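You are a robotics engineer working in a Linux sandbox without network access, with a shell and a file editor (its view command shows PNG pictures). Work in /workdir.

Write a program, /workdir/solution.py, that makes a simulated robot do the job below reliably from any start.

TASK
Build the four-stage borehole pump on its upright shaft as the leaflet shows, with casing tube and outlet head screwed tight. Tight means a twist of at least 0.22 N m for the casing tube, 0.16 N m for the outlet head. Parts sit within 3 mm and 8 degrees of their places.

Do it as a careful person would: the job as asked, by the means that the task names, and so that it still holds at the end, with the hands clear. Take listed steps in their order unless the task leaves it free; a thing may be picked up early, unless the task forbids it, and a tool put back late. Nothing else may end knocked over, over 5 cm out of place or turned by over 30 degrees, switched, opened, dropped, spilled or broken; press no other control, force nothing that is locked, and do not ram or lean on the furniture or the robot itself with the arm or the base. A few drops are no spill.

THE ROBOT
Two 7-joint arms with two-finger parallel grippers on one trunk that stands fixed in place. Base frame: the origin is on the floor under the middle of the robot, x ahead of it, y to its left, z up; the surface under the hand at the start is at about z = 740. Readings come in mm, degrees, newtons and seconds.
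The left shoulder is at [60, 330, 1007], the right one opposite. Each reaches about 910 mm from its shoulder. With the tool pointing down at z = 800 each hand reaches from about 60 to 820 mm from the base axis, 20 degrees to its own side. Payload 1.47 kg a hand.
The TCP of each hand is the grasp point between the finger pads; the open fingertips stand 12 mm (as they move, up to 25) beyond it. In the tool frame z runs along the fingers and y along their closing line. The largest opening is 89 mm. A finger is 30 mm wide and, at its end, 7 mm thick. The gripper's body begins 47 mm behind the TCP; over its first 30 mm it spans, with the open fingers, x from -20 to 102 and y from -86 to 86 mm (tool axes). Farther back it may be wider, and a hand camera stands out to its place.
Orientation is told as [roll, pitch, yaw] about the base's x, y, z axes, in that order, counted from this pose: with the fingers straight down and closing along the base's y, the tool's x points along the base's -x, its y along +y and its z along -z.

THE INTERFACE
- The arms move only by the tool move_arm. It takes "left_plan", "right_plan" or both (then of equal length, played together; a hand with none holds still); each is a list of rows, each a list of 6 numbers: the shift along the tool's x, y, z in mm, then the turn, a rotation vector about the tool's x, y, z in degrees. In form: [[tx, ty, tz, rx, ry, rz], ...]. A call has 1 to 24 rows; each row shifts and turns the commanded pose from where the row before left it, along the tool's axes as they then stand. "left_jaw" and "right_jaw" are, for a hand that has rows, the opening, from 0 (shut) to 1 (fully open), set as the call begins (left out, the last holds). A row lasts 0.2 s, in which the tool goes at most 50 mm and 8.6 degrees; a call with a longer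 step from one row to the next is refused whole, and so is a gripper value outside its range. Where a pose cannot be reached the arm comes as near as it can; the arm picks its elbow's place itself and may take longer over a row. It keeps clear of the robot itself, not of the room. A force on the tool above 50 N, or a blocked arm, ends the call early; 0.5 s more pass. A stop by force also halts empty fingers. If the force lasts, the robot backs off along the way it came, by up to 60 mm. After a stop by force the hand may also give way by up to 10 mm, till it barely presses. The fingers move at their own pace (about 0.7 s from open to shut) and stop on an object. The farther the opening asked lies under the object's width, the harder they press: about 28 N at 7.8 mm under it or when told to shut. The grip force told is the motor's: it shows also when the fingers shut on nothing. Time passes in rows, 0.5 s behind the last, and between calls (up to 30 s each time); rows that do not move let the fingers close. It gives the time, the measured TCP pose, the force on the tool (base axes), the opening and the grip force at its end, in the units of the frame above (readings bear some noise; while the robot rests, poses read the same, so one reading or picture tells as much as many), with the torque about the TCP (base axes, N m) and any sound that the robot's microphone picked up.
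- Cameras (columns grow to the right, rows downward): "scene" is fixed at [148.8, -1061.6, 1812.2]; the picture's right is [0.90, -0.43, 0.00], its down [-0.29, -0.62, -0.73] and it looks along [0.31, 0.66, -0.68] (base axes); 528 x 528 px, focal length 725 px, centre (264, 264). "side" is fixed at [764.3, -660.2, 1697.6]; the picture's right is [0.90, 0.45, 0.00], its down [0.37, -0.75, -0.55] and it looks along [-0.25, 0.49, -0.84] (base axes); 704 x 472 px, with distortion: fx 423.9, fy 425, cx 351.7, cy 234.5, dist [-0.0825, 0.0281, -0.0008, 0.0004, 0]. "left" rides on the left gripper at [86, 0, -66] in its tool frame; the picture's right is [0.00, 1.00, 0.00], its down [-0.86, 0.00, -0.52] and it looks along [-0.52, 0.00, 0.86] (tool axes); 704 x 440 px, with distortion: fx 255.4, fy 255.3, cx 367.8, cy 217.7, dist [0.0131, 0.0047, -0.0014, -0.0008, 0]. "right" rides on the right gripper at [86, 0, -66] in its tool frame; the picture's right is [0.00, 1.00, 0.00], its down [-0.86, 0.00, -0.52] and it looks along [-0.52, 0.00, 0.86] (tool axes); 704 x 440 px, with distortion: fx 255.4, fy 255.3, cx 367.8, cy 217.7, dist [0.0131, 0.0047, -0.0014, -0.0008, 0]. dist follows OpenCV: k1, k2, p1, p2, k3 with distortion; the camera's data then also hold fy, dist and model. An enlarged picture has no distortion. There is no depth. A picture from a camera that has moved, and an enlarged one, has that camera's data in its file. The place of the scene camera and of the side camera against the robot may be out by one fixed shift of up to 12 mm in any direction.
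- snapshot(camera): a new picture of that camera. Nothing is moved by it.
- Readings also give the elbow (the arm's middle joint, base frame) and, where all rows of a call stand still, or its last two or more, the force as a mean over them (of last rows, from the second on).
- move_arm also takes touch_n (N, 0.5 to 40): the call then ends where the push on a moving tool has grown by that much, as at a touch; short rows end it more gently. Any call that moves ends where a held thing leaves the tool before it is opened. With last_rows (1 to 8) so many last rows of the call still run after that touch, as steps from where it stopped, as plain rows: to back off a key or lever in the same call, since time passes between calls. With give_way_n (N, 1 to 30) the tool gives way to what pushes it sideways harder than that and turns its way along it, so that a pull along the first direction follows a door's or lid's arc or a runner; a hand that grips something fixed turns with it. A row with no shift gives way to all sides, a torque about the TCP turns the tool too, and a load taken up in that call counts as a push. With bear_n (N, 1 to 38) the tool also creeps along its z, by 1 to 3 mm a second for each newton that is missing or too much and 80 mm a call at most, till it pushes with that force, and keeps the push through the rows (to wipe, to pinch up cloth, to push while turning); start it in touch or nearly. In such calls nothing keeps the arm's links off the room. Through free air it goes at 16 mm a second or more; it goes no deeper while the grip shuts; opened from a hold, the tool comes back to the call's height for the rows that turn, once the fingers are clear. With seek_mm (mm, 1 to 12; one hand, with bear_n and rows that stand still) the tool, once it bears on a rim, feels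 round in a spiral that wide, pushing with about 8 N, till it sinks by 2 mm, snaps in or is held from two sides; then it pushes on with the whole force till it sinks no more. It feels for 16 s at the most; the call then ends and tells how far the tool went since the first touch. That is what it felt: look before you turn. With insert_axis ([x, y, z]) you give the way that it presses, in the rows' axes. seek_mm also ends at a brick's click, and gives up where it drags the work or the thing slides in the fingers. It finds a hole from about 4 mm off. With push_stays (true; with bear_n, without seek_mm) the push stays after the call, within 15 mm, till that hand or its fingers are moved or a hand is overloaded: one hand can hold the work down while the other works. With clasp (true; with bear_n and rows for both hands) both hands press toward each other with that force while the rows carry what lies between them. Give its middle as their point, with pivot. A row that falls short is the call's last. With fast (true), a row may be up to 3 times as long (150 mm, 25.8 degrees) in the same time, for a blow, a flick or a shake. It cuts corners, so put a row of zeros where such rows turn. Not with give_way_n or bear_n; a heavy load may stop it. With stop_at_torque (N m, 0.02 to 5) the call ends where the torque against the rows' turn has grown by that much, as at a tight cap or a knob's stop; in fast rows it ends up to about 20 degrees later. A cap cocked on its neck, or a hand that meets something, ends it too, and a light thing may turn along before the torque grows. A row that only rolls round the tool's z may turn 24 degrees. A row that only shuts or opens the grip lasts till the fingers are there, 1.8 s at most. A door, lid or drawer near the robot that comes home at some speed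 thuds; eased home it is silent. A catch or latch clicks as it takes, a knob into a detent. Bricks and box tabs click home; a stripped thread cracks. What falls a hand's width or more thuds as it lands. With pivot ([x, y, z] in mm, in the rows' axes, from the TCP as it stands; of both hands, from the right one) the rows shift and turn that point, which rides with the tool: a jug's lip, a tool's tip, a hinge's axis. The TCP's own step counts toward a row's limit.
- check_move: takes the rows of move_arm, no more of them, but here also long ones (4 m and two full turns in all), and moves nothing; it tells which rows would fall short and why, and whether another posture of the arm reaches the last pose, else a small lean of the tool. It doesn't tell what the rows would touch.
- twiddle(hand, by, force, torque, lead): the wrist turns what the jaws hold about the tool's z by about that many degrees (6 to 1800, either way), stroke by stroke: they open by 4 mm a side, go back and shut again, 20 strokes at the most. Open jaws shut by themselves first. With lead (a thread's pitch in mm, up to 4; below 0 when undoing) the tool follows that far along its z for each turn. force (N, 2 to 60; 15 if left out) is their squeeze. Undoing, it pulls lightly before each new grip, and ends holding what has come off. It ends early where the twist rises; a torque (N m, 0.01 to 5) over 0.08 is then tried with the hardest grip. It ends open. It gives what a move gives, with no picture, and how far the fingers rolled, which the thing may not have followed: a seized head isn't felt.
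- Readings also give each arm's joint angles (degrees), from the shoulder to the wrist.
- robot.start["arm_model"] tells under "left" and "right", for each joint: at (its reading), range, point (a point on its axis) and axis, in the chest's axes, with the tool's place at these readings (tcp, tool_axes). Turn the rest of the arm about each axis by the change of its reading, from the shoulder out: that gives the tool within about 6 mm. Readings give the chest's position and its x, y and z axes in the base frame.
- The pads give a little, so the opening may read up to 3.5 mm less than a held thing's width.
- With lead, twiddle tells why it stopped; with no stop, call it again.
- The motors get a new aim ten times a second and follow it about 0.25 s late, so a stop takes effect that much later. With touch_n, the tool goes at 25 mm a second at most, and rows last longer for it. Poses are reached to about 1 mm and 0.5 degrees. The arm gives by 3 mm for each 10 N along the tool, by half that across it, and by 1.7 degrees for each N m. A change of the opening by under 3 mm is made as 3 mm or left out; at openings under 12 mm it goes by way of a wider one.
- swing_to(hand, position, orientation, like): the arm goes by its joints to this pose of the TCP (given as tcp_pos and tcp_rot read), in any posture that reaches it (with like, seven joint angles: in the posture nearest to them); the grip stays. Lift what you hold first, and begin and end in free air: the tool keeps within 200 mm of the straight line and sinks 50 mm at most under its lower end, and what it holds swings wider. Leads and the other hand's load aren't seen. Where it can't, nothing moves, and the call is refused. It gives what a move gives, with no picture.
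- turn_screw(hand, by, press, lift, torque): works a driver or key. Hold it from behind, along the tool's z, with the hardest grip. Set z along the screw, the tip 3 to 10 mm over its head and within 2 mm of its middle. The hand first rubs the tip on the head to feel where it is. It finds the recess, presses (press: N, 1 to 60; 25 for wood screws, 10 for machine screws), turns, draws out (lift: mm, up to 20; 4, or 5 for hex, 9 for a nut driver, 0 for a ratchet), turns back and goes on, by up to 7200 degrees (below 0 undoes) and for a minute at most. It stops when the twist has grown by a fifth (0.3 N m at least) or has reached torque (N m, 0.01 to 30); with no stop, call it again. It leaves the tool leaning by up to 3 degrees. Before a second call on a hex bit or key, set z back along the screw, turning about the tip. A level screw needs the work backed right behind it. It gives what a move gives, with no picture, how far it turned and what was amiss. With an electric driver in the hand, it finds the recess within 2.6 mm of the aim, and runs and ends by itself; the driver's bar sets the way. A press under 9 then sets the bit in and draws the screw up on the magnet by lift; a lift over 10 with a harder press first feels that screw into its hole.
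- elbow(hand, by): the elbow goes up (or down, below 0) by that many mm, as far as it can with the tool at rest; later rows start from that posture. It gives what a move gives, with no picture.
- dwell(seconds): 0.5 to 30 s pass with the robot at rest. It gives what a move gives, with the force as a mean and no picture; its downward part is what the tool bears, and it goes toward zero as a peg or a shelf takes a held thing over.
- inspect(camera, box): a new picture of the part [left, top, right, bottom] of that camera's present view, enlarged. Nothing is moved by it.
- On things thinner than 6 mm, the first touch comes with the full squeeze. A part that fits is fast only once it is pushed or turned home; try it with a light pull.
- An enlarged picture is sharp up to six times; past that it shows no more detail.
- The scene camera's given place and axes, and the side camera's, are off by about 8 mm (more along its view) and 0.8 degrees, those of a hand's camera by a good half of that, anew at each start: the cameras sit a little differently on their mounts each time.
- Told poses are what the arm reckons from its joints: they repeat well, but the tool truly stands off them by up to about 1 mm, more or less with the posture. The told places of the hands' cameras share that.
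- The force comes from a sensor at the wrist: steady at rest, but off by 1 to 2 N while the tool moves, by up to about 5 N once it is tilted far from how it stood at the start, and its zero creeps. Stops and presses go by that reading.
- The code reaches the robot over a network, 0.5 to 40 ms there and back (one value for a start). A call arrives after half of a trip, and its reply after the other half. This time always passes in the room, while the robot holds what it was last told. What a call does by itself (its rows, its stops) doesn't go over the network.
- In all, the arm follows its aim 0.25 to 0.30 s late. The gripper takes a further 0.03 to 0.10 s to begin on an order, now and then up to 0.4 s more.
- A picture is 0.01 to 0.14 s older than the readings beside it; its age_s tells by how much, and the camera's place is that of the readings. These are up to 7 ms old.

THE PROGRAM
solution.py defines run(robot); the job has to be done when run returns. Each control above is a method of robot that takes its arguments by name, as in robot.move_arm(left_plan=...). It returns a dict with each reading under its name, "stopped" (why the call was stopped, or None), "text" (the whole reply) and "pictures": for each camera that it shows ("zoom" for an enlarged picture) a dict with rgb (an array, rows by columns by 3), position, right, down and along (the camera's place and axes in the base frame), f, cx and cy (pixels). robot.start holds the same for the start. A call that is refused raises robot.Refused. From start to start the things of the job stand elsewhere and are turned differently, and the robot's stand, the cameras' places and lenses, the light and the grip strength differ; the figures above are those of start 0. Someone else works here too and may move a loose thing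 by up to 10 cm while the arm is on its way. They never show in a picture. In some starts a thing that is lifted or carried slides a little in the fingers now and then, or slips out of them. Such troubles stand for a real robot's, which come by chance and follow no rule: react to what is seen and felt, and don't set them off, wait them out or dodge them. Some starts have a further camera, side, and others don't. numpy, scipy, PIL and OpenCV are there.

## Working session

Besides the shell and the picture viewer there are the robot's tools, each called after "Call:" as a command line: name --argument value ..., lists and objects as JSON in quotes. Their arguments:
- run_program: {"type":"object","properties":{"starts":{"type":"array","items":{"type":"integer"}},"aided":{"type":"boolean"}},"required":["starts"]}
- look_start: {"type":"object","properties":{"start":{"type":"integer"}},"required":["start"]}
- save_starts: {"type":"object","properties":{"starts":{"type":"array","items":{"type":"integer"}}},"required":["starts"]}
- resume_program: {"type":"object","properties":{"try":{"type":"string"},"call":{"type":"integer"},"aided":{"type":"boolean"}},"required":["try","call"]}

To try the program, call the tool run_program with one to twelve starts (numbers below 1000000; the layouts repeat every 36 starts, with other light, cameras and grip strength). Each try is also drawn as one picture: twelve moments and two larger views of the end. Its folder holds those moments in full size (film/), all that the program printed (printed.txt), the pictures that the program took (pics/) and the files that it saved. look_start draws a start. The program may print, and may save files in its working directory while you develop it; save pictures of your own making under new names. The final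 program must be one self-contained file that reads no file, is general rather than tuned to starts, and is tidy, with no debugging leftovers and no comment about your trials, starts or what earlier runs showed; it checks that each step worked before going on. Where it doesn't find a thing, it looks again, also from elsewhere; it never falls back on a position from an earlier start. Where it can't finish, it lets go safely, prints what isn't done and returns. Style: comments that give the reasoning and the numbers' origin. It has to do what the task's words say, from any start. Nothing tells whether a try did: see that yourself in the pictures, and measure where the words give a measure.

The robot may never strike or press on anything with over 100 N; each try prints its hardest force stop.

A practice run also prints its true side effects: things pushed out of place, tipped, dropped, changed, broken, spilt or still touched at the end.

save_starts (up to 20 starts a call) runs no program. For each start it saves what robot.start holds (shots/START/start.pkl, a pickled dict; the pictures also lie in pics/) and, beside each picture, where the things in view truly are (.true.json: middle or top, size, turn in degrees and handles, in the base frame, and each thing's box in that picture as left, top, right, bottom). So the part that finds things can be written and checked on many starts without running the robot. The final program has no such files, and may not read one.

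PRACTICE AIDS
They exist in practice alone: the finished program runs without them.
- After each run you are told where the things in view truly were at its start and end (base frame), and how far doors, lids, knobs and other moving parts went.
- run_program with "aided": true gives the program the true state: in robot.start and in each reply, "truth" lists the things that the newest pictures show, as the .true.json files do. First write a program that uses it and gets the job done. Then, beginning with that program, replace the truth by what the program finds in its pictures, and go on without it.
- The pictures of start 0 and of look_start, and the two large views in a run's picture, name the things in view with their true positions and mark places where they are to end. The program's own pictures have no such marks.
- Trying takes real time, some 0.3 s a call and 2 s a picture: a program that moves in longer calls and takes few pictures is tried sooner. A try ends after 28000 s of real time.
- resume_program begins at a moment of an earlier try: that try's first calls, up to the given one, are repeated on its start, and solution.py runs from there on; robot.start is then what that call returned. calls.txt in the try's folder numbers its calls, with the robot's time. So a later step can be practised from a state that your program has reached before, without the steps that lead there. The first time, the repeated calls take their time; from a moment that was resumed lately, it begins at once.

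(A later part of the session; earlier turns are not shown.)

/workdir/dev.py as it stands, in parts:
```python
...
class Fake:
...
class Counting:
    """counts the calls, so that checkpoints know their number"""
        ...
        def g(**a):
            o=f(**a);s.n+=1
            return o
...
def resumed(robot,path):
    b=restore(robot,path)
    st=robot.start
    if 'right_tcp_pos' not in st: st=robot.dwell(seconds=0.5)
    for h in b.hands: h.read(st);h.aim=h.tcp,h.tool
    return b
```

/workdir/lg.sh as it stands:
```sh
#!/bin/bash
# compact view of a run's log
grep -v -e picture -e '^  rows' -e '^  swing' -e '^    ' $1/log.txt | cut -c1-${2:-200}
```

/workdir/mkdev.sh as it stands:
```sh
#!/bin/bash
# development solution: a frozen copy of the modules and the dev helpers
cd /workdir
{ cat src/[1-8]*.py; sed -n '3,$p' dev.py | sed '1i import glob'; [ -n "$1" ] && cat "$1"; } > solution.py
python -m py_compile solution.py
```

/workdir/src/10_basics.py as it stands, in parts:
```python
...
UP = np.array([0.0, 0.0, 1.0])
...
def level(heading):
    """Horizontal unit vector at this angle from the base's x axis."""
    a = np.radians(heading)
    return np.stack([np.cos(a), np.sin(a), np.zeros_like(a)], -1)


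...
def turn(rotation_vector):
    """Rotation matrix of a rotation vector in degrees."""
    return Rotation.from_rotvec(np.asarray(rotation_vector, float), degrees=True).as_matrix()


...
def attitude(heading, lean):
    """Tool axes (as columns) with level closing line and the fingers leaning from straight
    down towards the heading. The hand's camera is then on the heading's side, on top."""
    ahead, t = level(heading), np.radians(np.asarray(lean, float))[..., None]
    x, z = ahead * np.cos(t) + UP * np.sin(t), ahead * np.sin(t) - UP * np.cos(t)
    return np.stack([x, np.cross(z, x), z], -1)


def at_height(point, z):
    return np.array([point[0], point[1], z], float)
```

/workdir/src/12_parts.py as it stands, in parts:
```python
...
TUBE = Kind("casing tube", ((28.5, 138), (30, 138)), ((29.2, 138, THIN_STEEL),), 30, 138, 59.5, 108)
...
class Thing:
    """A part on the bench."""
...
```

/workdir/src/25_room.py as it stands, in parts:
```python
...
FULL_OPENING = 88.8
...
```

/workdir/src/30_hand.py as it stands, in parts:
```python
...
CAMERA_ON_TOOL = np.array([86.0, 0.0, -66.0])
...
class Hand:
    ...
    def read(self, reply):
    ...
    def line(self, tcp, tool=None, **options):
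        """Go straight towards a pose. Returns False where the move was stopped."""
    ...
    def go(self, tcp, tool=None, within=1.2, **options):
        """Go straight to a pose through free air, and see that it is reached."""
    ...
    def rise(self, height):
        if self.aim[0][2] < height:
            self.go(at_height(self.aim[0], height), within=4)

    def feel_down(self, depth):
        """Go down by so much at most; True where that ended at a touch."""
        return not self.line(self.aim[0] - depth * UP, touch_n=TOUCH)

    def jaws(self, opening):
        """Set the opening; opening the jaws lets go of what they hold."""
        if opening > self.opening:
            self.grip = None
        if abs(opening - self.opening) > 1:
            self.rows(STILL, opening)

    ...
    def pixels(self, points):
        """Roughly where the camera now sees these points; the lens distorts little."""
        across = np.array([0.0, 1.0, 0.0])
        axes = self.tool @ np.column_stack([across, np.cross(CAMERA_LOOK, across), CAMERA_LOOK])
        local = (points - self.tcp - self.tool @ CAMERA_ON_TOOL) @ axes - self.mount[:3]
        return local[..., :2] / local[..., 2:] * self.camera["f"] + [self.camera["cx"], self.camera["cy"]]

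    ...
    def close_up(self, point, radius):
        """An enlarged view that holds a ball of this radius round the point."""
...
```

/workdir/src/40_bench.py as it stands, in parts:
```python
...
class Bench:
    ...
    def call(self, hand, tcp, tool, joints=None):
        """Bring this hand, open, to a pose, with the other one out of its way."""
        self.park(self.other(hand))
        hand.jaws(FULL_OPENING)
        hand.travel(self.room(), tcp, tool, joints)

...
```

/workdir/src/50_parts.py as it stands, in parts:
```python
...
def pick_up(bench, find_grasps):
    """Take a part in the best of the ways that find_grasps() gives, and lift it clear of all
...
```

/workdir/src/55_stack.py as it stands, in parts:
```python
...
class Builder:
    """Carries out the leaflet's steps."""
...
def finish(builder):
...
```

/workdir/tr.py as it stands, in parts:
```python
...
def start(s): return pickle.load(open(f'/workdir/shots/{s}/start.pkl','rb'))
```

Call:
resume_program --try "031_start9" --call 375 --aided true

```text
start 9: the program ran to its end; ended at 738 s after 127 calls; force stops 0; side effects: none; picture: runs/035_start9/film.png
truly, at the start (base frame, mm): strainer ring middle [589.0, 345.0, 753.0], turned -94.0 degrees; thrust spacer middle [790.0, 166.0, 746.0], turned 65.0 degrees; stage cup middle [403.0, -28.0, 748.0], turned 146.0 degrees; stage impeller middle [628.0, 23.0, 750.0], turned -78.0 degrees; stage diffuser middle [370.0, -334.0, 746.0], turned 130.0 degrees; stage cup middle [742.0, -130.0, 748.0], turned -97.0 degrees; stage impeller middle [795.0, -359.0, 750.0], turned -18.0 degrees; stage diffuser middle [507.0, -424.0, 746.0], turned 176.0 degrees; stage cup middle [679.0, 376.0, 748.0], turned 59.0 degrees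; stage impeller middle [539.0, -151.0, 750.0], turned 87.0 degrees; stage diffuser middle [573.0, -228.0, 746.0], turned 1.0 degrees; stage cup middle [603.0, 205.0, 748.0], turned -66.0 degrees; stage impeller middle [652.0, -376.0, 750.0], turned -47.0 degrees; stage diffuser middle [747.0, -5.0, 746.0], turned -36.0 degrees; bearing sleeve middle [680.0, -140.0, 745.0], turned 111.0 degrees; bearing spider middle [656.0, 99.0, 749.0], turned -23.0 degrees
truly, at the end (base frame, mm): strainer ring middle [565.0, -61.0, 775.0], turned -134.0 degrees; thrust spacer middle [565.0, -61.0, 794.0], turned 34.0 degrees; stage cup middle [566.0, -60.0, 849.0], turned 166.0 degrees; stage impeller middle [565.0, -60.0, 855.0], turned -90.0 degrees; stage diffuser middle [566.0, -60.0, 860.0], turned 160.0 degrees; stage cup middle [565.0, -60.0, 871.0], turned -49.0 degrees; stage impeller middle [565.0, -60.0, 811.0], turned 30.0 degrees; stage diffuser middle [565.0, -60.0, 882.0], turned -103.0 degrees; stage cup middle [565.0, -60.0, 827.0], turned 11.0 degrees; stage impeller middle [565.0, -60.0, 833.0], turned 91.0 degrees; stage diffuser middle [565.0, -60.0, 838.0], turned 11.0 degrees; stage cup middle [565.0, -60.0, 805.0], turned -96.0 degrees; stage impeller middle [565.0, -60.0, 877.0], turned -30.0 degrees; stage diffuser middle [565.0, -60.0, 816.0], turned -47.0 degrees; bearing sleeve middle [565.0, -60.0, 893.0], turned 111.0 degrees; bearing spider middle [565.0, -60.0, 894.0], turned -23.0 degrees
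1 []
the right hand finds no clear way
fit the casing tube: it cannot be reached
fit the casing tube: it cannot be reached
fit the casing tube: it cannot be reached
fit the casing tube: it cannot be reached
fit the casing tube: it cannot be reached
Not done: fit the casing tube, fit the outlet head
```

```bash
cd /workdir; cat > e1.py <<'E'

_lg=lying_grasps
want=[None]
def lying_grasps(bench,thing):
    return [g for g in _lg(bench,thing) if want[0] is None or (g.tool@g.grip.axis)@level(want[0])>0.5]
def run(robot):
    b=resumed(robot,'/workdir/runs/031_start9/ck_18_375*')
    bench=b.bench
    tube=next(t for t in bench.things if t.kind is TUBE)
    h=pick_up(bench,lambda:lying_grasps(bench,tube))
    tool=turn(-70*UP)@h.aim[1]
    mid=h.grip.foot+69*h.grip.axis
    spot=np.array([580,-330,740.])
    h.go(spot+200*UP-tool@mid,tool,within=4);h.go(spot+50*UP-tool@mid,within=4);h.feel_down(32);h.jaws(FULL_OPENING);h.rise(1000)
    tube=Thing(TUBE,spot,1,tube.heading-70);bench.things.append(tube);want[0]=tube.heading
    for s in (1,-1):
        end=tube.foot+30*UP+s*69*level(tube.heading)
        for h in b.hands:
            hd,lean,dist,z=tube.heading+(180 if s>0 else 0),40,130,190
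            cam=end+dist*level(hd+180)*(1)+(z-30)*UP
            tool=attitude(hd,lean)
            try:
                bench.call(h,cam-tool@CAMERA_ON_TOOL,tool)
                r=b.robot.inspect(camera=h.name,box=[int(x) for x in (lambda p:(p[0]-59,max(0,p[1]-37),p[0]+59,max(0,p[1]-37)+74))(h.pixels(end))])
                print(s,[t for t in r.get('truth',[])]);break
            except Exception as e: print(e)
    finish(b)
E
./mkdev.sh e1.py
```

```text
(no output)
```

Call:
resume_program --try "031_start9" --call 375 --aided true

```text
start 9: the program ran to its end; ended at 888 s after 195 calls; force stops 0; side effects: none; picture: runs/036_start9/film.png
truly, at the start (base frame, mm): strainer ring middle [589.0, 345.0, 753.0], turned -94.0 degrees; thrust spacer middle [790.0, 166.0, 746.0], turned 65.0 degrees; stage cup middle [403.0, -28.0, 748.0], turned 146.0 degrees; stage impeller middle [628.0, 23.0, 750.0], turned -78.0 degrees; stage diffuser middle [370.0, -334.0, 746.0], turned 130.0 degrees; stage cup middle [742.0, -130.0, 748.0], turned -97.0 degrees; stage impeller middle [795.0, -359.0, 750.0], turned -18.0 degrees; stage diffuser middle [507.0, -424.0, 746.0], turned 176.0 degrees; stage cup middle [679.0, 376.0, 748.0], turned 59.0 degrees; stage impeller middle [539.0, -151.0, 750.0], turned 87.0 degrees; stage diffuser middle [573.0, -228.0, 746.0], turned 1.0 degrees; stage cup middle [603.0, 205.0, 748.0], turned -66.0 degrees; stage impeller middle [652.0, -376.0, 750.0], turned -47.0 degrees; stage diffuser middle [747.0, -5.0, 746.0], turned -36.0 degrees; bearing sleeve middle [680.0, -140.0, 745.0], turned 111.0 degrees; bearing spider middle [656.0, 99.0, 749.0], turned -23.0 degrees
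truly, at the end (base frame, mm): strainer ring middle [565.0, -61.0, 775.0], turned -134.0 degrees; stage cup middle [565.0, -61.0, 849.0], turned 164.0 degrees; stage impeller middle [565.0, -60.0, 855.0], turned -90.0 degrees; stage diffuser middle [565.0, -61.0, 860.0], turned 152.0 degrees; stage cup middle [525.0, 56.0, 760.0], turned 128.0 degrees; stage impeller middle [565.0, -60.0, 811.0], turned 30.0 degrees; stage diffuser middle [547.0, 102.0, 756.0], turned 178.0 degrees; stage cup middle [565.0, -61.0, 827.0], turned 11.0 degrees; stage diffuser middle [565.0, -61.0, 838.0], turned 11.0 degrees; stage cup middle [565.0, -60.0, 805.0], turned -97.0 degrees; stage impeller middle [533.0, 58.0, 753.0], turned 103.0 degrees; stage diffuser middle [565.0, -61.0, 816.0], turned -47.0 degrees; bearing spider middle [584.0, 90.0, 749.0], turned 75.0 degrees; valve seat middle [600.0, 219.0, 760.0], turned -81.0 degrees; valve poppet middle [594.0, 213.0, 751.0], turned 146.0 degrees; casing tube middle [441.0, -202.0, 809.0], turned -17.0 degrees
': 'strainer ring', 'centre': [565.0, -61.0, 775.0], 'size': [59.0, 59.0, 26.0], 'yaw': -134.0, 'tilt': 0, 'foot_top_z': [762.0, 788.0]}, {'name': 'stage cup', 'centre': [565.0, -59.0, 849.0], 'size': [54.0, 54.0, 16.0], 'yaw': 163.0, 'tilt': 0, 'foot_top_z': [841.0, 857.0]}, {'name': 'stage diffuser', 'centre': [565.0, -58.0, 864.0], 'size': [54.0, 54.0, 12.0], 'yaw': 154.0, 'tilt': 9, 'foot_top_z': [853.0, 875.0]}, {'name': 'stage cup', 'centre': [565.0, -58.0, 878.0], 'size': [54.0, 54.0, 16.0], 'yaw': -58.0, 'tilt': 1, 'foot_top_z': [870.0, 886.0]}, {'name': 'stage diffuser', 'centre': [565.0, -58.0, 889.0], 'size': [54.0, 54.0, 12.0], 'yaw': -112.0, 'tilt': 1, 'foot_top_z': [883.0, 895.0]}, {'name': 'stage cup', 'centre':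 [565.0, -60.0, 827.0], 'size': [54.0, 54.0, 16.0], 'yaw': 10.0, 'tilt': 0, 'foot_top_z': [819.0, 835.0]}, {'name': 'stage diffuser', 'centre': [565.0, -60.0, 838.0], 'size': [54.0, 54.0, 12.0], 'yaw': 10.0, 'tilt': 0, 'foot_top_z': [832.0, 844.0]}, {'name': 'stage cup', 'centre': [565.0, -60.0, 805.0], 'size': [54.0, 54.0, 16.0], 'yaw': -96.0, 'tilt': 0, 'foot_top_z': [797.0, 813.0]}, {'name': 'stage diffuser', 'centre': [565.0, -59.0, 816.0], 'size': [54.0, 54.0, 12.0], 'yaw': -47.0, 'tilt': 0, 'foot_top_z': [810.0, 822.0]}, {'name': 'bearing spider', 'centre': [565.0, -58.0, 902.0], 'size': [54.0, 54.0, 18.0], 'yaw': -31.0, 'tilt': 1, 'foot_top_z': [892.0, 911.0]}, {'name': 'valve seat', 'centre': [566.0, -58.0, 915.0], 'size': [54.0, 54.0, 12.0], 'yaw': -119.0, 'tilt': 1, 'foot_top_z': [908.0, 921.0]}, {'name': 'valve poppet', 'centre': [565.0, -58.0, 923.0], 'size': [35.0, 35.0, 22.0], 'yaw': 57.0, 'tilt': 1, 'foot_top_z': [912.0, 934.0]}, {'name': 'casing tube', 'centre': [581.0, -328.0, 770.0], 'size': [60.0, 60.0, 137.0], 'yaw': 21.0, 'tilt': 90, 'foot_top_z': [737.0, 802.0]}, {'name': 'outlet head', 'centre': [700.0, -465.0, 761.0], 'size': [60.0, 60.0, 43.0], 'yaw': -149.0, 'tilt': 0, 'foot_top_z': [740.0, 783.0]}, {'name': 'leaflet', 'centre': [924.0, -30.0, 873.0], 'size': [420.0, 193.0, 265.0], 'yaw': -90.0, 'tilt': 0, 'foot_top_z': [740.0, 1005.0]}]
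the right hand finds no clear way
the right hand finds no clear way
fit the casing tube: the right hand finds no clear way
fit the casing tube: it slipped out of the fingers
fit the casing tube: the pump's axis does not show
fit the casing tube: it slipped out of the fingers
fit the casing tube: the pump's axis does not show
Not done: fit the casing tube, fit the outlet head
```

```bash
cd /workdir; grep -v -e picture -e '^    ' runs/036_start9/log.txt | cut -c1-190 | head -30;  ./lg.sh runs/036_start9 170 | tail -42
```

```text
TAKE casing tube [728.57, -251.25, 740.0] right heading 0.87 lean 45.0 79.5 7.17
  swing left 376 566.6 0.45 tcp [380.0, 449.0, 1100.6] err [0.0, -1.0, 0.6] j [-20, -39, 0, 133, 0, 70, 0] F [-0.1, -0.6, 0.3] w 88.4  
  swing right 377 568.8 0.77 tcp [685.0, -251.8, 979.0] err [0.43, 0.12, 0.0] j [36, 12, -30, 124, -6, 1, 14] F [-0.3, 0.0, -0.3] w 88.4  
  located [0.22, -0.22, 0.0] 0.68 True
  rows right 379 570.2 4 {'right_jaw': 0.8952702702702703} tcp [685.0, -252.8, 849.5] err [0.21, -0.66, 0.5] j [26, 28, -19, 126, -2, -18, 14] F [0.2, -0.1, -0.3] w 79.6  
  rows right 380 573.8 2 {'touch_n': 6.0} tcp [684.6, -252.3, 774.5] err [-0.19, -0.16, 0.5] j [23, 41, -16, 123, -1, -27, 16] F [-0.4, 0.0, 0.3] w 79.6  
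  located [-1.48, 0.3, 0.0] 0.51 True
  rows right 382 574.6 1 {} tcp [683.5, -252.3, 774.2] err [0.19, -0.45, 0.2] j [24, 41, -17, 124, -1, -27, 16] F [0.0, -0.3, 0.0] w 79.6  
  rows right 383 576.4 1 {'right_jaw': 0.0} tcp [683.5, -252.1, 774.1] err [0.19, -0.25, 0.1] j [23, 41, -16, 124, -1, -27, 16] F [0.1, -0.3, 0.0] w 59.5  
  shut 59.5
  rows right 384 579.0 6 {} tcp [684.2, -252.0, 979.4] err [0.89, -0.15, 0.4] j [38, 12, -32, 124, -3, 1, 12] F [-0.2, -0.1, -2.4] w 59.5  
  rows right 385 581.3 9 {} tcp [565.0, -289.1, 944.4] err [0.61, -0.04, 0.3] j [95, 44, -85, 121, -2, 47, 85] F [0.8, -0.5, -2.2] w 59.5  
  rows right 386 582.7 4 {} tcp [564.7, -288.8, 794.6] err [0.31, 0.26, 0.5] j [82, 55, -65, 124, 5, 32, 92] F [-0.1, 0.1, -0.2] w 59.3  
  rows right 387 584.5 1 {'touch_n': 6.0} tcp [565.1, -288.4, 772.8] err [0.71, 0.66, 10.7] j [80, 57, -62, 124, 6, 30, 93] F [0.2, 0.3, -0.4] w 59.3 TOUCH 
  rows right 388 585.4 1 {'right_jaw': 1.0} tcp [565.1, -288.5, 772.8] err [0.0, -0.1, 0.0] j [80, 57, -62, 124, 6, 30, 93] F [-0.1, -0.4, 0.2] w 88.9  
  rows right 389 587.2 6 {} tcp [565.3, -291.1, 1000.9] err [0.2, -2.7, 0.9] j [98, 41, -92, 118, -4, 53, 81] F [0.1, -0.4, 0.4] w 88.9  
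  swing right 390 589.6 2.62 tcp [503.7, -152.8, 817.6] err [2.95, -30.66, -6.56] j [46, 25, -11, 114, -36, 62, 134] F [-0.9, -35.3, -4.9] w 84.0  
  rows right 392 590.4 1 {'right_jaw': 1.0} tcp [503.8, -151.8, 817.6] err [3.05, -29.66, -6.56] j [46, 25, -11, 114, -36, 62, 134] F [-1.8, -34.7, -3.1] w 84.5  
CHECKPOINT 18 392
TAKE casing tube [580.0, -330.0, 740.0] right heading -69.13 lean 30.0 79.5 2.29
  rows right 393 601.8 1 {'right_jaw': 1.0} tcp [504.3, -148.2, 821.6] err [3.55, -26.06, -2.56] j [47, 24, -11, 115, -36, 61, 135] F [-2.4, -32.8, 1.9] w 85.5  
SETBACK fit the casing tube the right hand finds no clear way
  rows right 394 602.6 1 {'right_jaw': 1.0} tcp [504.6, -148.0, 821.8] err [3.85, -25.86, -2.36] j [47, 24, -11, 115, -36, 61, 135] F [-2.3, -32.4, 2.7] w 85.5  
  rows right 395 604.0 4 {} tcp [500.5, -122.1, 975.2] err [-0.25, 0.04, 0.0] j [50, 12, -9, 106, -36, 80, 122] F [0.4, -0.3, 0.4] w 88.9  
  EVENT 604.0 [500.5, -122.1, 975.2]  ['heard: thud, thud']
  rows left 396 604.8 1 {'left_jaw': 1.0} tcp [380.3, 449.3, 1100.3] err [0.3, -0.7, 0.3] j [-20, -39, 0, 133, 0, 70, 0] F [0.1, -0.6, 0.4] w 88.4  
  swing right 397 607.5 0.23 tcp [366.4, -382.8, 1049.1] err [-0.18, 0.58, -0.97] j [-10, -41, 2, 141, -2, 71, 22] F [0.6, -0.3, -0.4] w 88.9  
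  swing right 399 609.4 0.81 tcp [680.1, -377.5, 1032.3] err [0.69, 0.45, -0.55] j [-2, 17, -1, 90, -5, 59, 19] F [-0.1, 0.1, 0.0] w 88.9  
  swing right 401 612.5 5.46 tcp [549.4, -363.3, 972.9] err [0.6, 0.2, 0.05] j [-17, 4, 6, 113, 17, 65, -98] F [0.9, -0.4, -0.1] w 88.9  
  swing right 403 615.5 2.9 tcp [666.2, -159.2, 1026.6] err [0.38, 0.35, 0.01] j [14, 14, 2, 97, -4, 47, 9] F [0.2, -0.3, -0.1] w 88.9  
  shut 59.3
  EVENT 665.6 [567.2, -294.9, 979.7] stopped in row 6 (left hand): the held thing left the tool; the commanded pose is now the measured one ['heard: thud']
LOST left [567.2, -294.9, 979.7] 0.0
SETBACK fit the casing tube it slipped out of the fingers
MAP [564.0, -60.9, 740.0] (array([828.3 , -33.23, 740.  ]), np.float64(-0.5)) []
TAKE casing tube [572.45, -302.76, 740.0] right heading 111.02 lean 0.0 79.5 6.69
  located [-0.15, 0.15, 0.0] 0.64 True
  located [-0.89, 3.11, 0.0] 0.45 True
  shut 59.3
SET DOWN casing tube 5.95 [560.0, -260.0, 740.0] 90.0
  stood [0.53, -0.23, 3.22]
TAKE casing tube [560.53, -260.23, 740.0] left heading -7.5 lean 44.0 75.5 0.29
  located [-1.19, 0.37, 0.0] 0.97 True
  located [0.15, 0.15, 0.0] 0.77 True
  shut 59.5
  carry 20.0 1.17
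  held [0.35, 1.14, -0.33] 0.79
  rim [0.35, -0.99, 0.0] 0.75
  axis left [2.11, -2.67, 0.0] 29.63 0.36
SETBACK fit the casing tube the pump's axis does not show
SET DOWN casing tube 26.13 [420.0, -180.0, 740.0] 205.0
  stood [-0.24, 0.02, -0.03]
MAP [564.0, -60.9, 740.0] (array([828.28, -33.23, 740.  ]), np.float64(-0.5)) []
TAKE casing tube [419.56, -180.99, 740.0] left heading 255.0 lean 44.0 75.5 0.95
  located [-1.41, 0.81, 0.0] 0.96 True
  located [-0.1, 0.25, 0.0] 0.79 True
  shut 59.5
  EVENT 819.2 [419.9, -173.9, 1011.3] stopped in row 5 (left hand): the held thing left the tool; the commanded pose is now the measured one []
LOST left [419.9, -173.9, 1011.3] 0.0
SETBACK fit the casing tube it slipped out of the fingers
MAP [564.0, -60.9, 740.0] (array([828.3 , -33.23, 740.  ]), np.float64(-0.5)) []
TAKE casing tube [420.0, -181.97, 740.0] left heading -7.5 lean 44.0 75.5 0.95
  located [-0.07, 0.96, 0.0] 0.97 True
  located [-0.2, 0.15, 0.0] 0.82 True
  shut 59.3
  carry 20.0 1.26
  held [0.05, 2.02, -0.67] 0.77
  rim [0.3, -1.09, 0.0] 0.78
  axis left [2.81, -2.07, 0.0] 29.63 0.34
SETBACK fit the casing tube the pump's axis does not show
SET DOWN casing tube 24.83 [440.0, -200.0, 740.0] 205.0
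  stood [0.91, -0.49, -0.06]
```

View /workdir/runs/036_start9/film.png

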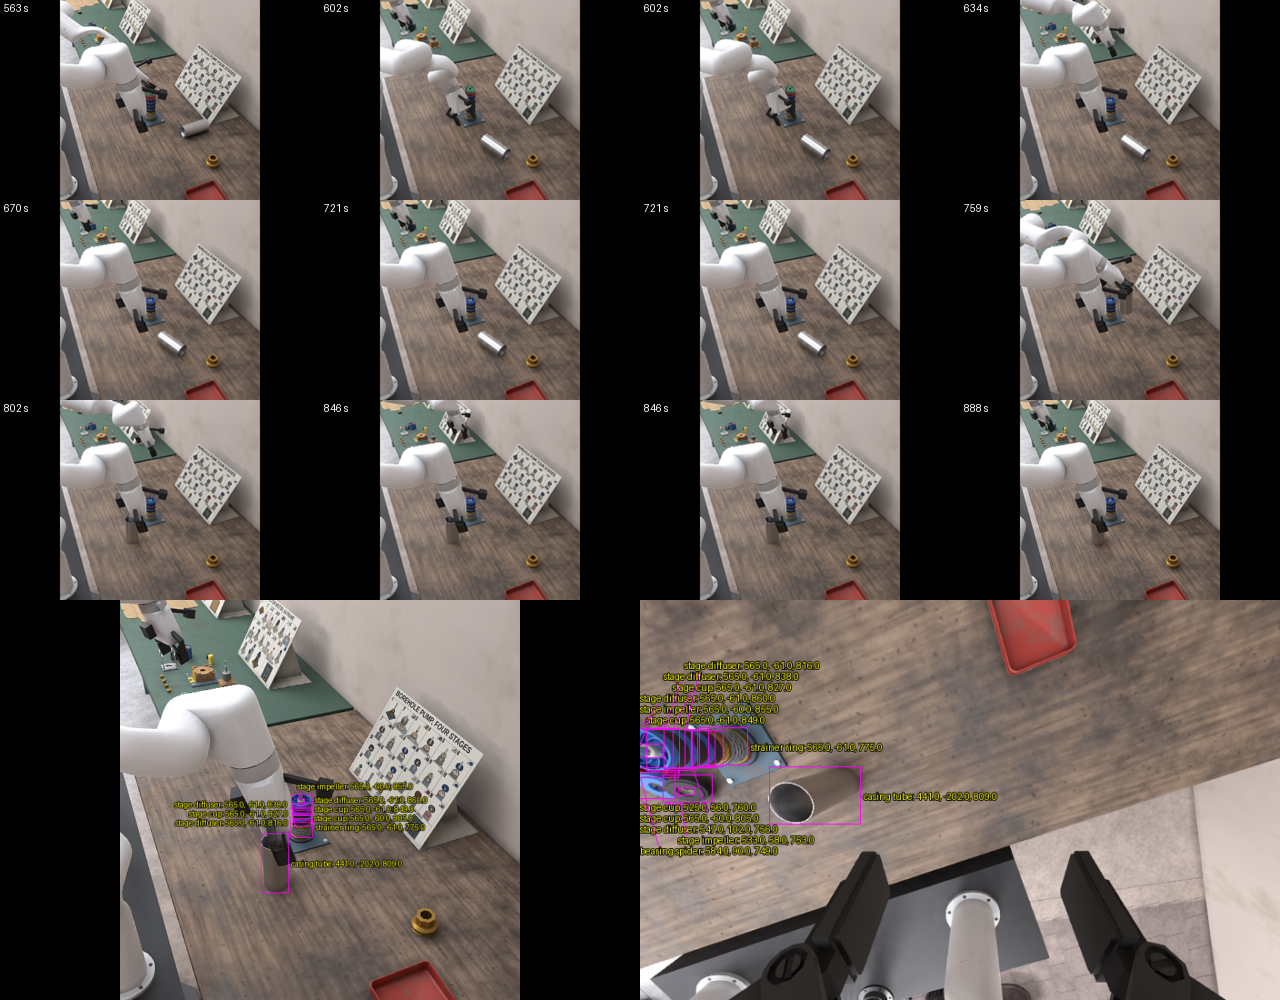

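```bash
cd /workdir; python - <<'E'
s=open('e1.py').read()
a=s.index('    for s in (1,-1):');b=s.index('    finish(b)')
open('e1.py','w').write(s[:a]+s[b:])
E
./mkdev.sh e1.py
```

```text
(no output)
```

Call:
resume_program --try "031_start9" --call 375

```text
start 9: the program ran to its end; ended at 1045 s after 295 calls; force stops 0; side effects: none; picture: runs/037_start9/film.png
truly, at the start (base frame, mm): strainer ring middle [589.0, 345.0, 753.0], turned -94.0 degrees; thrust spacer middle [790.0, 166.0, 746.0], turned 65.0 degrees; stage cup middle [403.0, -28.0, 748.0], turned 146.0 degrees; stage impeller middle [628.0, 23.0, 750.0], turned -78.0 degrees; stage diffuser middle [370.0, -334.0, 746.0], turned 130.0 degrees; stage cup middle [742.0, -130.0, 748.0], turned -97.0 degrees; stage impeller middle [795.0, -359.0, 750.0], turned -18.0 degrees; stage diffuser middle [507.0, -424.0, 746.0], turned 176.0 degrees; stage cup middle [679.0, 376.0, 748.0], turned 59.0 degrees; stage impeller middle [539.0, -151.0, 750.0], turned 87.0 degrees; stage diffuser middle [573.0, -228.0, 746.0], turned 1.0 degrees; stage cup middle [603.0, 205.0, 748.0], turned -66.0 degrees; stage impeller middle [652.0, -376.0, 750.0], turned -47.0 degrees; stage diffuser middle [747.0, -5.0, 746.0], turned -36.0 degrees; bearing sleeve middle [680.0, -140.0, 745.0], turned 111.0 degrees; bearing spider middle [656.0, 99.0, 749.0], turned -23.0 degrees
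truly, at the end (base frame, mm): strainer ring middle [565.0, -61.0, 775.0], turned -134.0 degrees; stage cup middle [565.0, -61.0, 849.0], turned 166.0 degrees; stage diffuser middle [565.0, -61.0, 860.0], turned 160.0 degrees; stage cup middle [565.0, -61.0, 871.0], turned -49.0 degrees; stage diffuser middle [565.0, -61.0, 882.0], turned -103.0 degrees; stage cup middle [565.0, -61.0, 827.0], turned 11.0 degrees; stage diffuser middle [565.0, -61.0, 838.0], turned 11.0 degrees; stage cup middle [565.0, -60.0, 805.0], turned -96.0 degrees; stage diffuser middle [565.0, -60.0, 816.0], turned -47.0 degrees; bearing spider middle [565.0, -60.0, 894.0], turned -23.0 degrees; valve seat middle [565.0, -61.0, 907.0], turned -111.0 degrees; valve poppet middle [565.0, -61.0, 915.0], turned 65.0 degrees; casing tube middle [565.0, -60.0, 857.0], turned -29.0 degrees; outlet head middle [565.0, -61.0, 936.0], turned -119.0 degrees; wing nut middle [561.0, -771.0, 930.0], turned -90.0 degrees; red scrap tray middle [575.0, -615.0, 755.0], turned -90.0 degrees
fit the outlet head: it is not in its place
fit the outlet head: the pump's axis does not show
fit the outlet head: the pump's axis does not show
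fit the outlet head: the pump's axis does not show
fit the outlet head: the pump's axis does not show
Not done: fit the outlet head
```

```bash
cd /workdir; ./lg.sh runs/037_start9 170 | tail -50
```

```text
  located [0.0, 2.0, 0.0] 0.6 True
  located [-0.1, 1.09, 0.0] 0.41 True
  shut 59.3
SET DOWN casing tube 0.98 [560.0, -300.0, 740.0] 205.0
  stood [0.68, 0.87, 0.57]
TAKE casing tube [560.68, -299.13, 740.0] right heading -45.0 lean 44.0 75.5 1.57
  located [-0.44, -0.59, 0.0] 0.97 True
  located [0.44, -0.05, 0.0] 0.71 True
  shut 59.3
  carry 30.0 1.85
  held [-0.1, -0.74, -4.78] 0.78
  rim [-0.64, 0.94, 0.0] 0.81
  axis right [1.56, -0.15, 0.0] 29.63 0.72
  down True -0.22 [0.02, 0.2, 51.38]
PUT casing tube 51.6 -0.22
  placed [-1.07, 0.37, 0.0] 0.96 0.96
CHECKPOINT 19 419
  twiddle right 422 693.5 720.0 tcp [565.2, -60.2, 915.6] err [1.2, 0.7, -2.0] j [47, 24, -23, 96, 11, 62, 166] F [0.3, -0.1, 0.1] w 74.1  
  twiddle right 423 736.8 352.0 tcp [564.4, -60.7, 914.7] err [-0.8, -0.5, -0.9] j [21, 22, 8, 97, -3, 61, -4] F [0.4, -0.3, -0.1] w 74.1 the twist at the wrist rose to t
  EVENT 736.8 [564.4, -60.7, 914.7] the twist at the wrist rose to the torque asked for []
SCREWED casing tube 1072.0 the twist at the wrist rose to the torque asked for
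CHECKPOINT 19 425
TAKE outlet head [698.95, -465.86, 740.0] right heading 45.0 lean 44.0 58 1.0
  located [0.15, -0.52, 0.0] 0.85 True
  located [0.25, 1.09, 0.0] 0.78 True
  shut 41.6
  carry 30.0 1.28
  held [-0.15, 0.25, -1.44] 0.72
  axis right [0.41, 0.26, 0.0] 29.63 0.64
  down True -3.92 [0.17, 0.11, 174.68]
  held [-0.05, 0.0, -1.67] 0.75
PUT outlet head 178.6 -5.58
  pressed outlet head True -4.36
SETBACK fit the outlet head it is not in its place
MAP [564.0, -60.9, 740.0] (array([828.3 , -33.23, 740.  ]), np.float64(-0.5)) ['outlet head']
MAP [564.0, -60.9, 740.0] (array([828.3 , -33.23, 740.  ]), np.float64(-0.5)) ['outlet head']
  axis left [1.11, 1.44, 0.0] 29.63 0.25
SETBACK fit the outlet head the pump's axis does not show
MAP [564.0, -60.9, 740.0] (array([830., -32., 740.]), np.float64(0.0)) ['outlet head']
MAP [564.0, -60.9, 740.0] (array([830., -32., 740.]), np.float64(0.0)) ['outlet head']
  axis left [0.89, 1.48, 0.0] 29.63 0.26
SETBACK fit the outlet head the pump's axis does not show
MAP [564.0, -60.9, 740.0] (array([828.28, -33.23, 740.  ]), np.float64(-0.5)) ['outlet head']
MAP [564.0, -60.9, 740.0] (array([828.28, -33.23, 740.  ]), np.float64(-0.5)) ['outlet head']
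  axis left [1.15, 1.04, 0.0] 29.63 0.25
SETBACK fit the outlet head the pump's axis does not show
MAP [564.0, -60.9, 740.0] (array([830., -32., 740.]), np.float64(0.0)) ['outlet head']
MAP [564.0, -60.9, 740.0] (array([830., -32., 740.]), np.float64(0.0)) ['outlet head']
  axis left [1.22, 0.74, 0.0] 29.63 0.24
SETBACK fit the outlet head the pump's axis does not show
```

```bash
cd /workdir; grep '^    casing' runs/031_start9/log.txt | head -3; grep 'TAKE casing' runs/037_start9/log.txt
```

```text
    casing tube [728.64, -251.45, 740.0] 0.7 181.0
    casing tube [728.57, -251.25, 740.0] 0.68 -179.13
    casing tube [444.77, -300.96, 740.0] 0.94 None
TAKE casing tube [728.57, -251.25, 740.0] right heading 0.87 lean 45.0 79.5 7.17
TAKE casing tube [580.0, -330.0, 740.0] right heading -69.13 lean 30.0 79.5 2.29
TAKE casing tube [560.68, -299.13, 740.0] right heading -45.0 lean 44.0 75.5 1.57
```

```bash
cd /workdir; sed -i 's/want\[0\]=tube.heading/want[0]=-69.0/' e1.py; sed -i 's/^    finish(b)/    global TRIES\n    TRIES=3\n    finish(b)/' e1.py; ./mkdev.sh e1.py
```

```text
(no output)
```

Call:
resume_program --try "031_start9" --call 375

```text
start 9: the program ran to its end; ended at 865 s after 76 calls; force stops 0; side effects: none; picture: runs/038_start9/film.png
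truly, at the start (base frame, mm): strainer ring middle [589.0, 345.0, 753.0], turned -94.0 degrees; thrust spacer middle [790.0, 166.0, 746.0], turned 65.0 degrees; stage cup middle [403.0, -28.0, 748.0], turned 146.0 degrees; stage impeller middle [628.0, 23.0, 750.0], turned -78.0 degrees; stage diffuser middle [370.0, -334.0, 746.0], turned 130.0 degrees; stage cup middle [742.0, -130.0, 748.0], turned -97.0 degrees; stage impeller middle [795.0, -359.0, 750.0], turned -18.0 degrees; stage diffuser middle [507.0, -424.0, 746.0], turned 176.0 degrees; stage cup middle [679.0, 376.0, 748.0], turned 59.0 degrees; stage impeller middle [539.0, -151.0, 750.0], turned 87.0 degrees; stage diffuser middle [573.0, -228.0, 746.0], turned 1.0 degrees; stage cup middle [603.0, 205.0, 748.0], turned -66.0 degrees; stage impeller middle [652.0, -376.0, 750.0], turned -47.0 degrees; stage diffuser middle [747.0, -5.0, 746.0], turned -36.0 degrees; bearing sleeve middle [680.0, -140.0, 745.0], turned 111.0 degrees; bearing spider middle [656.0, 99.0, 749.0], turned -23.0 degrees
truly, at the end (base frame, mm): strainer ring middle [565.0, -61.0, 775.0], turned -134.0 degrees; stage cup middle [565.0, -61.0, 849.0], turned 166.0 degrees; stage diffuser middle [565.0, -61.0, 860.0], turned 160.0 degrees; stage cup middle [565.0, -60.0, 871.0], turned -49.0 degrees; stage diffuser middle [565.0, -61.0, 882.0], turned -103.0 degrees; stage cup middle [565.0, -61.0, 827.0], turned 11.0 degrees; stage diffuser middle [565.0, -61.0, 838.0], turned 11.0 degrees; stage cup middle [565.0, -60.0, 805.0], turned -96.0 degrees; stage diffuser middle [565.0, -60.0, 816.0], turned -47.0 degrees; bearing spider middle [565.0, -60.0, 894.0], turned -23.0 degrees; valve seat middle [565.0, -60.0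, 907.0], turned -111.0 degrees; valve poppet middle [565.0, -60.0, 915.0], turned 65.0 degrees; casing tube middle [565.0, -60.0, 857.0], turned 116.0 degrees; outlet head middle [565.0, -60.0, 936.0], turned -123.0 degrees; wing nut middle [561.0, -771.0, 930.0], turned -90.0 degrees; red scrap tray middle [575.0, -615.0, 755.0], turned -90.0 degrees
The pump is built; casing tube and outlet head are tight.
```

```bash
cd /workdir; ./lg.sh runs/038_start9 170 | tail -50
```

```text
TAKE casing tube [728.57, -251.25, 740.0] right heading 0.87 lean 45.0 79.5 7.17
  located [0.22, 0.37, 0.0] 0.68 True
  located [-1.43, -0.49, 0.0] 0.54 True
  shut 59.5
CHECKPOINT 18 389
TAKE casing tube [580.0, -330.0, 740.0] right heading 110.87 lean 30.0 79.5 4.55
  located [-0.74, 2.0, 0.0] 0.62 True
  located [0.05, -0.44, 0.0] 0.46 True
  shut 59.3
SET DOWN casing tube 2.22 [600.0, -360.0, 740.0] 205.0
  stood [-0.38, -0.44, 0.68]
TAKE casing tube [599.62, -360.44, 740.0] right heading -52.5 lean 44.0 75.5 1.41
  located [-0.67, -0.96, 0.0] 0.97 True
  located [0.49, 0.0, 0.0] 0.76 True
  shut 59.5
  carry 40.0 1.8
  held [-0.35, -0.2, -1.0] 0.78
  rim [0.0, 0.0, 0.0] 0.78
  axis right [1.19, -0.15, 0.0] 29.63 0.76
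  down True 0.81 [-0.43, 0.57, 52.41]
PUT casing tube 51.6 0.81
  placed [-0.89, 0.26, 0.0] 0.95 0.95
CHECKPOINT 19 420
  twiddle right 423 698.6 720.0 tcp [565.2, -59.9, 915.5] err [1.2, 1.0, -2.1] j [47, 24, -22, 97, 10, 62, 166] F [-0.2, -0.3, 0.1] w 74.1  
  twiddle right 424 742.0 352.0 tcp [564.3, -60.3, 914.3] err [-0.9, -0.4, -1.2] j [21, 22, 9, 97, -3, 61, -5] F [0.2, -0.1, 0.1] w 74.1 the twist at the wrist rose to th
  EVENT 742.0 [564.3, -60.3, 914.3] the twist at the wrist rose to the torque asked for []
SCREWED casing tube 1072.0 the twist at the wrist rose to the torque asked for
CHECKPOINT 19 426
TAKE outlet head [698.95, -465.86, 740.0] right heading 45.0 lean 44.0 58 1.0
  located [0.37, -0.37, 0.0] 0.84 True
  located [0.15, 0.84, 0.0] 0.77 True
  shut 41.6
  carry 20.0 1.38
  held [-0.1, 0.0, -1.44] 0.72
  axis right [0.37, 0.37, 0.0] 29.63 0.66
  down True 0.43 [0.42, 0.45, 179.03]
PUT outlet head 178.6 0.43
  placed [0.22, 0.26, 0.0] 0.79 0.0
CHECKPOINT 20 442
  twiddle right 445 822.2 720.0 tcp [564.7, -60.2, 967.2] err [0.7, 0.7, -2.4] j [21, 20, 9, 91, -3, 69, 1] F [0.4, -0.3, 0.0] w 63.2  
  twiddle right 446 858.2 342.0 tcp [564.6, -59.9, 966.1] err [-0.1, 0.3, -1.1] j [19, 20, 11, 91, -5, 69, -3] F [0.1, -0.1, -0.1] w 63.7 the twist at the wrist rose to t
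  EVENT 858.2 [564.6, -59.9, 966.1] the twist at the wrist rose to the torque asked for []
SCREWED outlet head 1062.0 the twist at the wrist rose to the torque asked for
```

```bash
cd /workdir; cat > e2.py <<'E'

def run(robot):
    robot=Counting(robot)
    b=Builder(robot);bench=b.bench;h=b.hands[0]
    h.wood=np.array([150.,125,105])
    bench.call(h,np.array([560,-330,1000.]),attitude(0,25))
    r=robot.inspect(camera='right',box=[200,50,520,250])
    T=[t for t in r['truth'] if 'casing' in t['name']][0];print(T)
    c=np.array(T['centre']);up=T['yaw']-90
    for name,hd in (('top',up),('bottom',up+180)):
        end=c+68.5*level(hd)
        for lean,back,z in ((-10,10,52),(0,0,52)):
            tool=attitude(hd,lean)
            tcp=end-back*level(hd)+z*UP
            try:
                bench.call(h,at_height(tcp,1000),tool)
                h.line(tcp,touch_n=6)
                print(name,np.round(h.tcp-tcp,1),robot.n)
                h.close_up(end,36);h.close_up(end-25*UP-8*level(hd),10)
                h.rise(1000)
            except Exception as e: print(e)
E
./mkdev.sh e2.py
```

```text
(no output)
```

Call:
run_program --starts '[7,3]' --aided true

```text
start 7: the program crashed; ended at 7 s after 3 calls; force stops 0; side effects: none; picture: runs/039_start7/film.png
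truly, at the start (base frame, mm): strainer ring middle [747.0, 45.0, 753.0], turned 17.0 degrees; thrust spacer middle [496.0, 146.0, 746.0], turned 154.0 degrees; stage cup middle [583.0, 192.0, 748.0], turned -61.0 degrees; stage impeller middle [766.0, -381.0, 750.0], turned -140.0 degrees; stage diffuser middle [340.0, -277.0, 746.0], turned 53.0 degrees; stage cup middle [356.0, 101.0, 748.0], turned -4.0 degrees; stage impeller middle [400.0, -20.0, 750.0], turned 97.0 degrees; stage diffuser middle [599.0, -444.0, 746.0], turned 25.0 degrees; stage cup middle [706.0, 288.0, 748.0], turned 23.0 degrees; stage impeller middle [497.0, -172.0, 750.0], turned 81.0 degrees; stage diffuser middle [648.0, 77.0, 746.0], turned 87.0 degrees; stage cup middle [480.0, 315.0, 748.0], turned -61.0 degrees; stage impeller middle [387.0, -148.0, 750.0], turned 63.0 degrees; stage diffuser middle [661.0, -57.0, 746.0], turned 26.0 degrees; bearing sleeve middle [459.0, -25.0, 745.0], turned 155.0 degrees; bearing spider middle [688.0, 164.0, 749.0], turned 115.0 degrees
truly, at the end (base frame, mm): strainer ring middle [747.0, 45.0, 753.0], turned 17.0 degrees; thrust spacer middle [496.0, 146.0, 746.0], turned 154.0 degrees; stage cup middle [583.0, 192.0, 748.0], turned -61.0 degrees; stage impeller middle [766.0, -381.0, 750.0], turned -140.0 degrees; stage diffuser middle [340.0, -277.0, 746.0], turned 53.0 degrees; stage cup middle [356.0, 101.0, 748.0], turned -4.0 degrees; stage impeller middle [400.0, -20.0, 750.0], turned 97.0 degrees; stage diffuser middle [599.0, -444.0, 746.0], turned 25.0 degrees; stage cup middle [706.0, 288.0, 748.0], turned 23.0 degrees; stage impeller middle [497.0, -172.0, 750.0], turned 81.0 degrees; stage diffuser middle [648.0, 77.0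, 746.0], turned 87.0 degrees; stage cup middle [480.0, 315.0, 748.0], turned -61.0 degrees; stage impeller middle [387.0, -148.0, 750.0], turned 63.0 degrees; stage diffuser middle [661.0, -57.0, 746.0], turned 26.0 degrees; bearing sleeve middle [459.0, -25.0, 745.0], turned 155.0 degrees; bearing spider middle [688.0, 164.0, 749.0], turned 115.0 degrees
Traceback (most recent call last):
  File "solution.py", line 1578, in run
    T=[t for t in r['truth'] if 'casing' in t['name']][0];print(T)
      ~~~~~~~~~~~~~~~~~~~~~~~~~~~~~~~~~~~~~~~~~~~~~~~~^^^
IndexError: list index out of range

start 3: the program crashed; ended at 7 s after 3 calls; force stops 0; side effects: none; picture: runs/039_start3/film.png
truly, at the start (base frame, mm): strainer ring middle [351.0, 223.0, 753.0], turned -139.0 degrees; thrust spacer middle [496.0, 77.0, 746.0], turned -161.0 degrees; stage cup middle [765.0, 254.0, 748.0], turned 66.0 degrees; stage impeller middle [480.0, -34.0, 750.0], turned 76.0 degrees; stage diffuser middle [529.0, -113.0, 746.0], turned 26.0 degrees; stage cup middle [534.0, 435.0, 748.0], turned 6.0 degrees; stage impeller middle [870.0, -147.0, 750.0], turned 151.0 degrees; stage diffuser middle [382.0, -206.0, 746.0], turned -86.0 degrees; stage cup middle [429.0, 107.0, 748.0], turned 34.0 degrees; stage impeller middle [320.0, 17.0, 750.0], turned 147.0 degrees; stage diffuser middle [596.0, -3.0, 746.0], turned -131.0 degrees; stage cup middle [641.0, 245.0, 748.0], turned -52.0 degrees; stage impeller middle [401.0, 1.0, 750.0], turned 52.0 degrees; stage diffuser middle [817.0, -257.0, 746.0], turned 136.0 degrees; bearing sleeve middle [737.0, 155.0, 745.0], turned -37.0 degrees; bearing spider middle [667.0, 104.0, 749.0], turned -68.0 degrees
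truly, at the end (base frame, mm): strainer ring middle [351.0, 223.0, 753.0], turned -139.0 degrees; thrust spacer middle [496.0, 77.0, 746.0], turned -161.0 degrees; stage cup middle [765.0, 254.0, 748.0], turned 66.0 degrees; stage impeller middle [480.0, -34.0, 750.0], turned 76.0 degrees; stage diffuser middle [529.0, -113.0, 746.0], turned 26.0 degrees; stage cup middle [534.0, 435.0, 748.0], turned 6.0 degrees; stage impeller middle [870.0, -147.0, 750.0], turned 151.0 degrees; stage diffuser middle [382.0, -206.0, 746.0], turned -86.0 degrees; stage cup middle [429.0, 107.0, 748.0], turned 34.0 degrees; stage impeller middle [320.0, 17.0, 750.0], turned 147.0 degrees; stage diffuser middle [596.0, -3.0, 746.0], turned -131.0 degrees; stage cup middle [641.0, 245.0, 748.0], turned -52.0 degrees; stage impeller middle [401.0, 1.0, 750.0], turned 52.0 degrees; stage diffuser middle [817.0, -257.0, 746.0], turned 136.0 degrees; bearing sleeve middle [737.0, 155.0, 745.0], turned -37.0 degrees; bearing spider middle [667.0, 104.0, 749.0], turned -68.0 degrees
Traceback (most recent call last):
  File "solution.py", line 1578, in run
    T=[t for t in r['truth'] if 'casing' in t['name']][0];print(T)
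      ~~~~~~~~~~~~~~~~~~~~~~~~~~~~~~~~~~~~~~~~~~~~~~~~^^^
IndexError: list index out of range
```

```bash
cd /workdir; python - <<'E'
s=open('e2.py').read()
a=s.index("    bench.call(h,np.array([560");b=s.index("    for name,hd")
s=s[:a]+"""    n=which(robot)
    x,y,up={7:(590.7,-324.1,212.5),2:(609,-305,-45.5),1:(551.8,-368.4,87.2)}[n];c=np.array([x,y,770.])
"""+s[b:]
open('e2.py','w').write(s)
open('dev.py','a').write('''
def which(robot):
    return min(range(20),key=lambda n:np.linalg.norm(np.array(Fake(n).start['right_tcp_pos'])-robot.start['right_tcp_pos']))
''')
E
./mkdev.sh e2.py
```

```text
(no output)
```

Call:
run_program --starts '[7,2]' --aided true

```text
start 7: the program ran to its end; ended at 53 s after 21 calls; force stops 0; side effects: none; picture: runs/040_start7/film.png
truly, at the start (base frame, mm): strainer ring middle [747.0, 45.0, 753.0], turned 17.0 degrees; thrust spacer middle [496.0, 146.0, 746.0], turned 154.0 degrees; stage cup middle [583.0, 192.0, 748.0], turned -61.0 degrees; stage impeller middle [766.0, -381.0, 750.0], turned -140.0 degrees; stage diffuser middle [340.0, -277.0, 746.0], turned 53.0 degrees; stage cup middle [356.0, 101.0, 748.0], turned -4.0 degrees; stage impeller middle [400.0, -20.0, 750.0], turned 97.0 degrees; stage diffuser middle [599.0, -444.0, 746.0], turned 25.0 degrees; stage cup middle [706.0, 288.0, 748.0], turned 23.0 degrees; stage impeller middle [497.0, -172.0, 750.0], turned 81.0 degrees; stage diffuser middle [648.0, 77.0, 746.0], turned 87.0 degrees; stage cup middle [480.0, 315.0, 748.0], turned -61.0 degrees; stage impeller middle [387.0, -148.0, 750.0], turned 63.0 degrees; stage diffuser middle [661.0, -57.0, 746.0], turned 26.0 degrees; bearing sleeve middle [459.0, -25.0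, 745.0], turned 155.0 degrees; bearing spider middle [688.0, 164.0, 749.0], turned 115.0 degrees
truly, at the end (base frame, mm): strainer ring middle [747.0, 45.0, 753.0], turned 17.0 degrees; thrust spacer middle [496.0, 146.0, 746.0], turned 154.0 degrees; stage cup middle [583.0, 192.0, 748.0], turned -61.0 degrees; stage impeller middle [766.0, -381.0, 750.0], turned -140.0 degrees; stage diffuser middle [340.0, -277.0, 746.0], turned 53.0 degrees; stage cup middle [356.0, 101.0, 748.0], turned -4.0 degrees; stage impeller middle [400.0, -20.0, 750.0], turned 97.0 degrees; stage diffuser middle [599.0, -444.0, 746.0], turned 25.0 degrees; stage cup middle [706.0, 288.0, 748.0], turned 23.0 degrees; stage impeller middle [497.0, -172.0, 750.0], turned 81.0 degrees; stage diffuser middle [648.0, 77.0, 746.0], turned 87.0 degrees; stage cup middle [480.0, 315.0, 748.0], turned -61.0 degrees; stage impeller middle [387.0, -148.0, 750.0], turned 63.0 degrees; stage diffuser middle [661.0, -57.0, 746.0], turned 26.0 degrees; bearing sleeve middle [459.0, -25.0, 745.0], turned 155.0 degrees; bearing spider middle [688.0, 164.0, 749.0], turned 115.0 degrees
top [ 0.1 -0.2 -0.2] 3
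top [-0.2 -0.5  0. ] 8
bottom [ 0.2  0.5 -0.6] 13
bottom [-0.4  0.2 -0.5] 18

start 2: the program ran to its end; ended at 52 s after 21 calls; force stops 0; side effects: none; picture: runs/040_start2/film.png
truly, at the start (base frame, mm): strainer ring middle [703.0, 2.0, 753.0], turned -7.0 degrees; thrust spacer middle [724.0, 221.0, 746.0], turned -120.0 degrees; stage cup middle [553.0, 355.0, 748.0], turned 84.0 degrees; stage impeller middle [344.0, 46.0, 750.0], turned -34.0 degrees; stage diffuser middle [397.0, -114.0, 746.0], turned 97.0 degrees; stage cup middle [360.0, 263.0, 748.0], turned 50.0 degrees; stage impeller middle [741.0, 119.0, 750.0], turned 130.0 degrees; stage diffuser middle [761.0, -216.0, 746.0], turned 152.0 degrees; stage cup middle [464.0, 147.0, 748.0], turned -35.0 degrees; stage impeller middle [697.0, -135.0, 750.0], turned -169.0 degrees; stage diffuser middle [499.0, -3.0, 746.0], turned -21.0 degrees; stage cup middle [611.0, 445.0, 748.0], turned -101.0 degrees; stage impeller middle [781.0, -27.0, 750.0], turned 53.0 degrees; stage diffuser middle [596.0, -25.0, 746.0], turned -138.0 degrees; bearing sleeve middle [638.0, 114.0, 745.0], turned -147.0 degrees; bearing spider middle [749.0, 404.0, 749.0], turned 97.0 degrees
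truly, at the end (base frame, mm): strainer ring middle [703.0, 2.0, 753.0], turned -7.0 degrees; thrust spacer middle [724.0, 221.0, 746.0], turned -120.0 degrees; stage cup middle [553.0, 355.0, 748.0], turned 84.0 degrees; stage impeller middle [344.0, 46.0, 750.0], turned -34.0 degrees; stage diffuser middle [397.0, -114.0, 746.0], turned 97.0 degrees; stage cup middle [360.0, 263.0, 748.0], turned 50.0 degrees; stage impeller middle [741.0, 119.0, 750.0], turned 130.0 degrees; stage diffuser middle [761.0, -216.0, 746.0], turned 152.0 degrees; stage cup middle [464.0, 147.0, 748.0], turned -35.0 degrees; stage impeller middle [697.0, -135.0, 750.0], turned -169.0 degrees; stage diffuser middle [499.0, -3.0, 746.0], turned -21.0 degrees; stage cup middle [611.0, 445.0, 748.0], turned -101.0 degrees; stage impeller middle [781.0, -27.0, 750.0], turned 53.0 degrees; stage diffuser middle [596.0, -25.0, 746.0], turned -138.0 degrees; bearing sleeve middle [638.0, 114.0, 745.0], turned -147.0 degrees; bearing spider middle [749.0, 404.0, 749.0], turned 97.0 degrees
top [-0.1 -0.3 -0.3] 3
top [-0.3  0.1 -0.1] 8
bottom [-0.1  0.4 -0.2] 13
bottom [-0.4 -0.5 -0.3] 18
```

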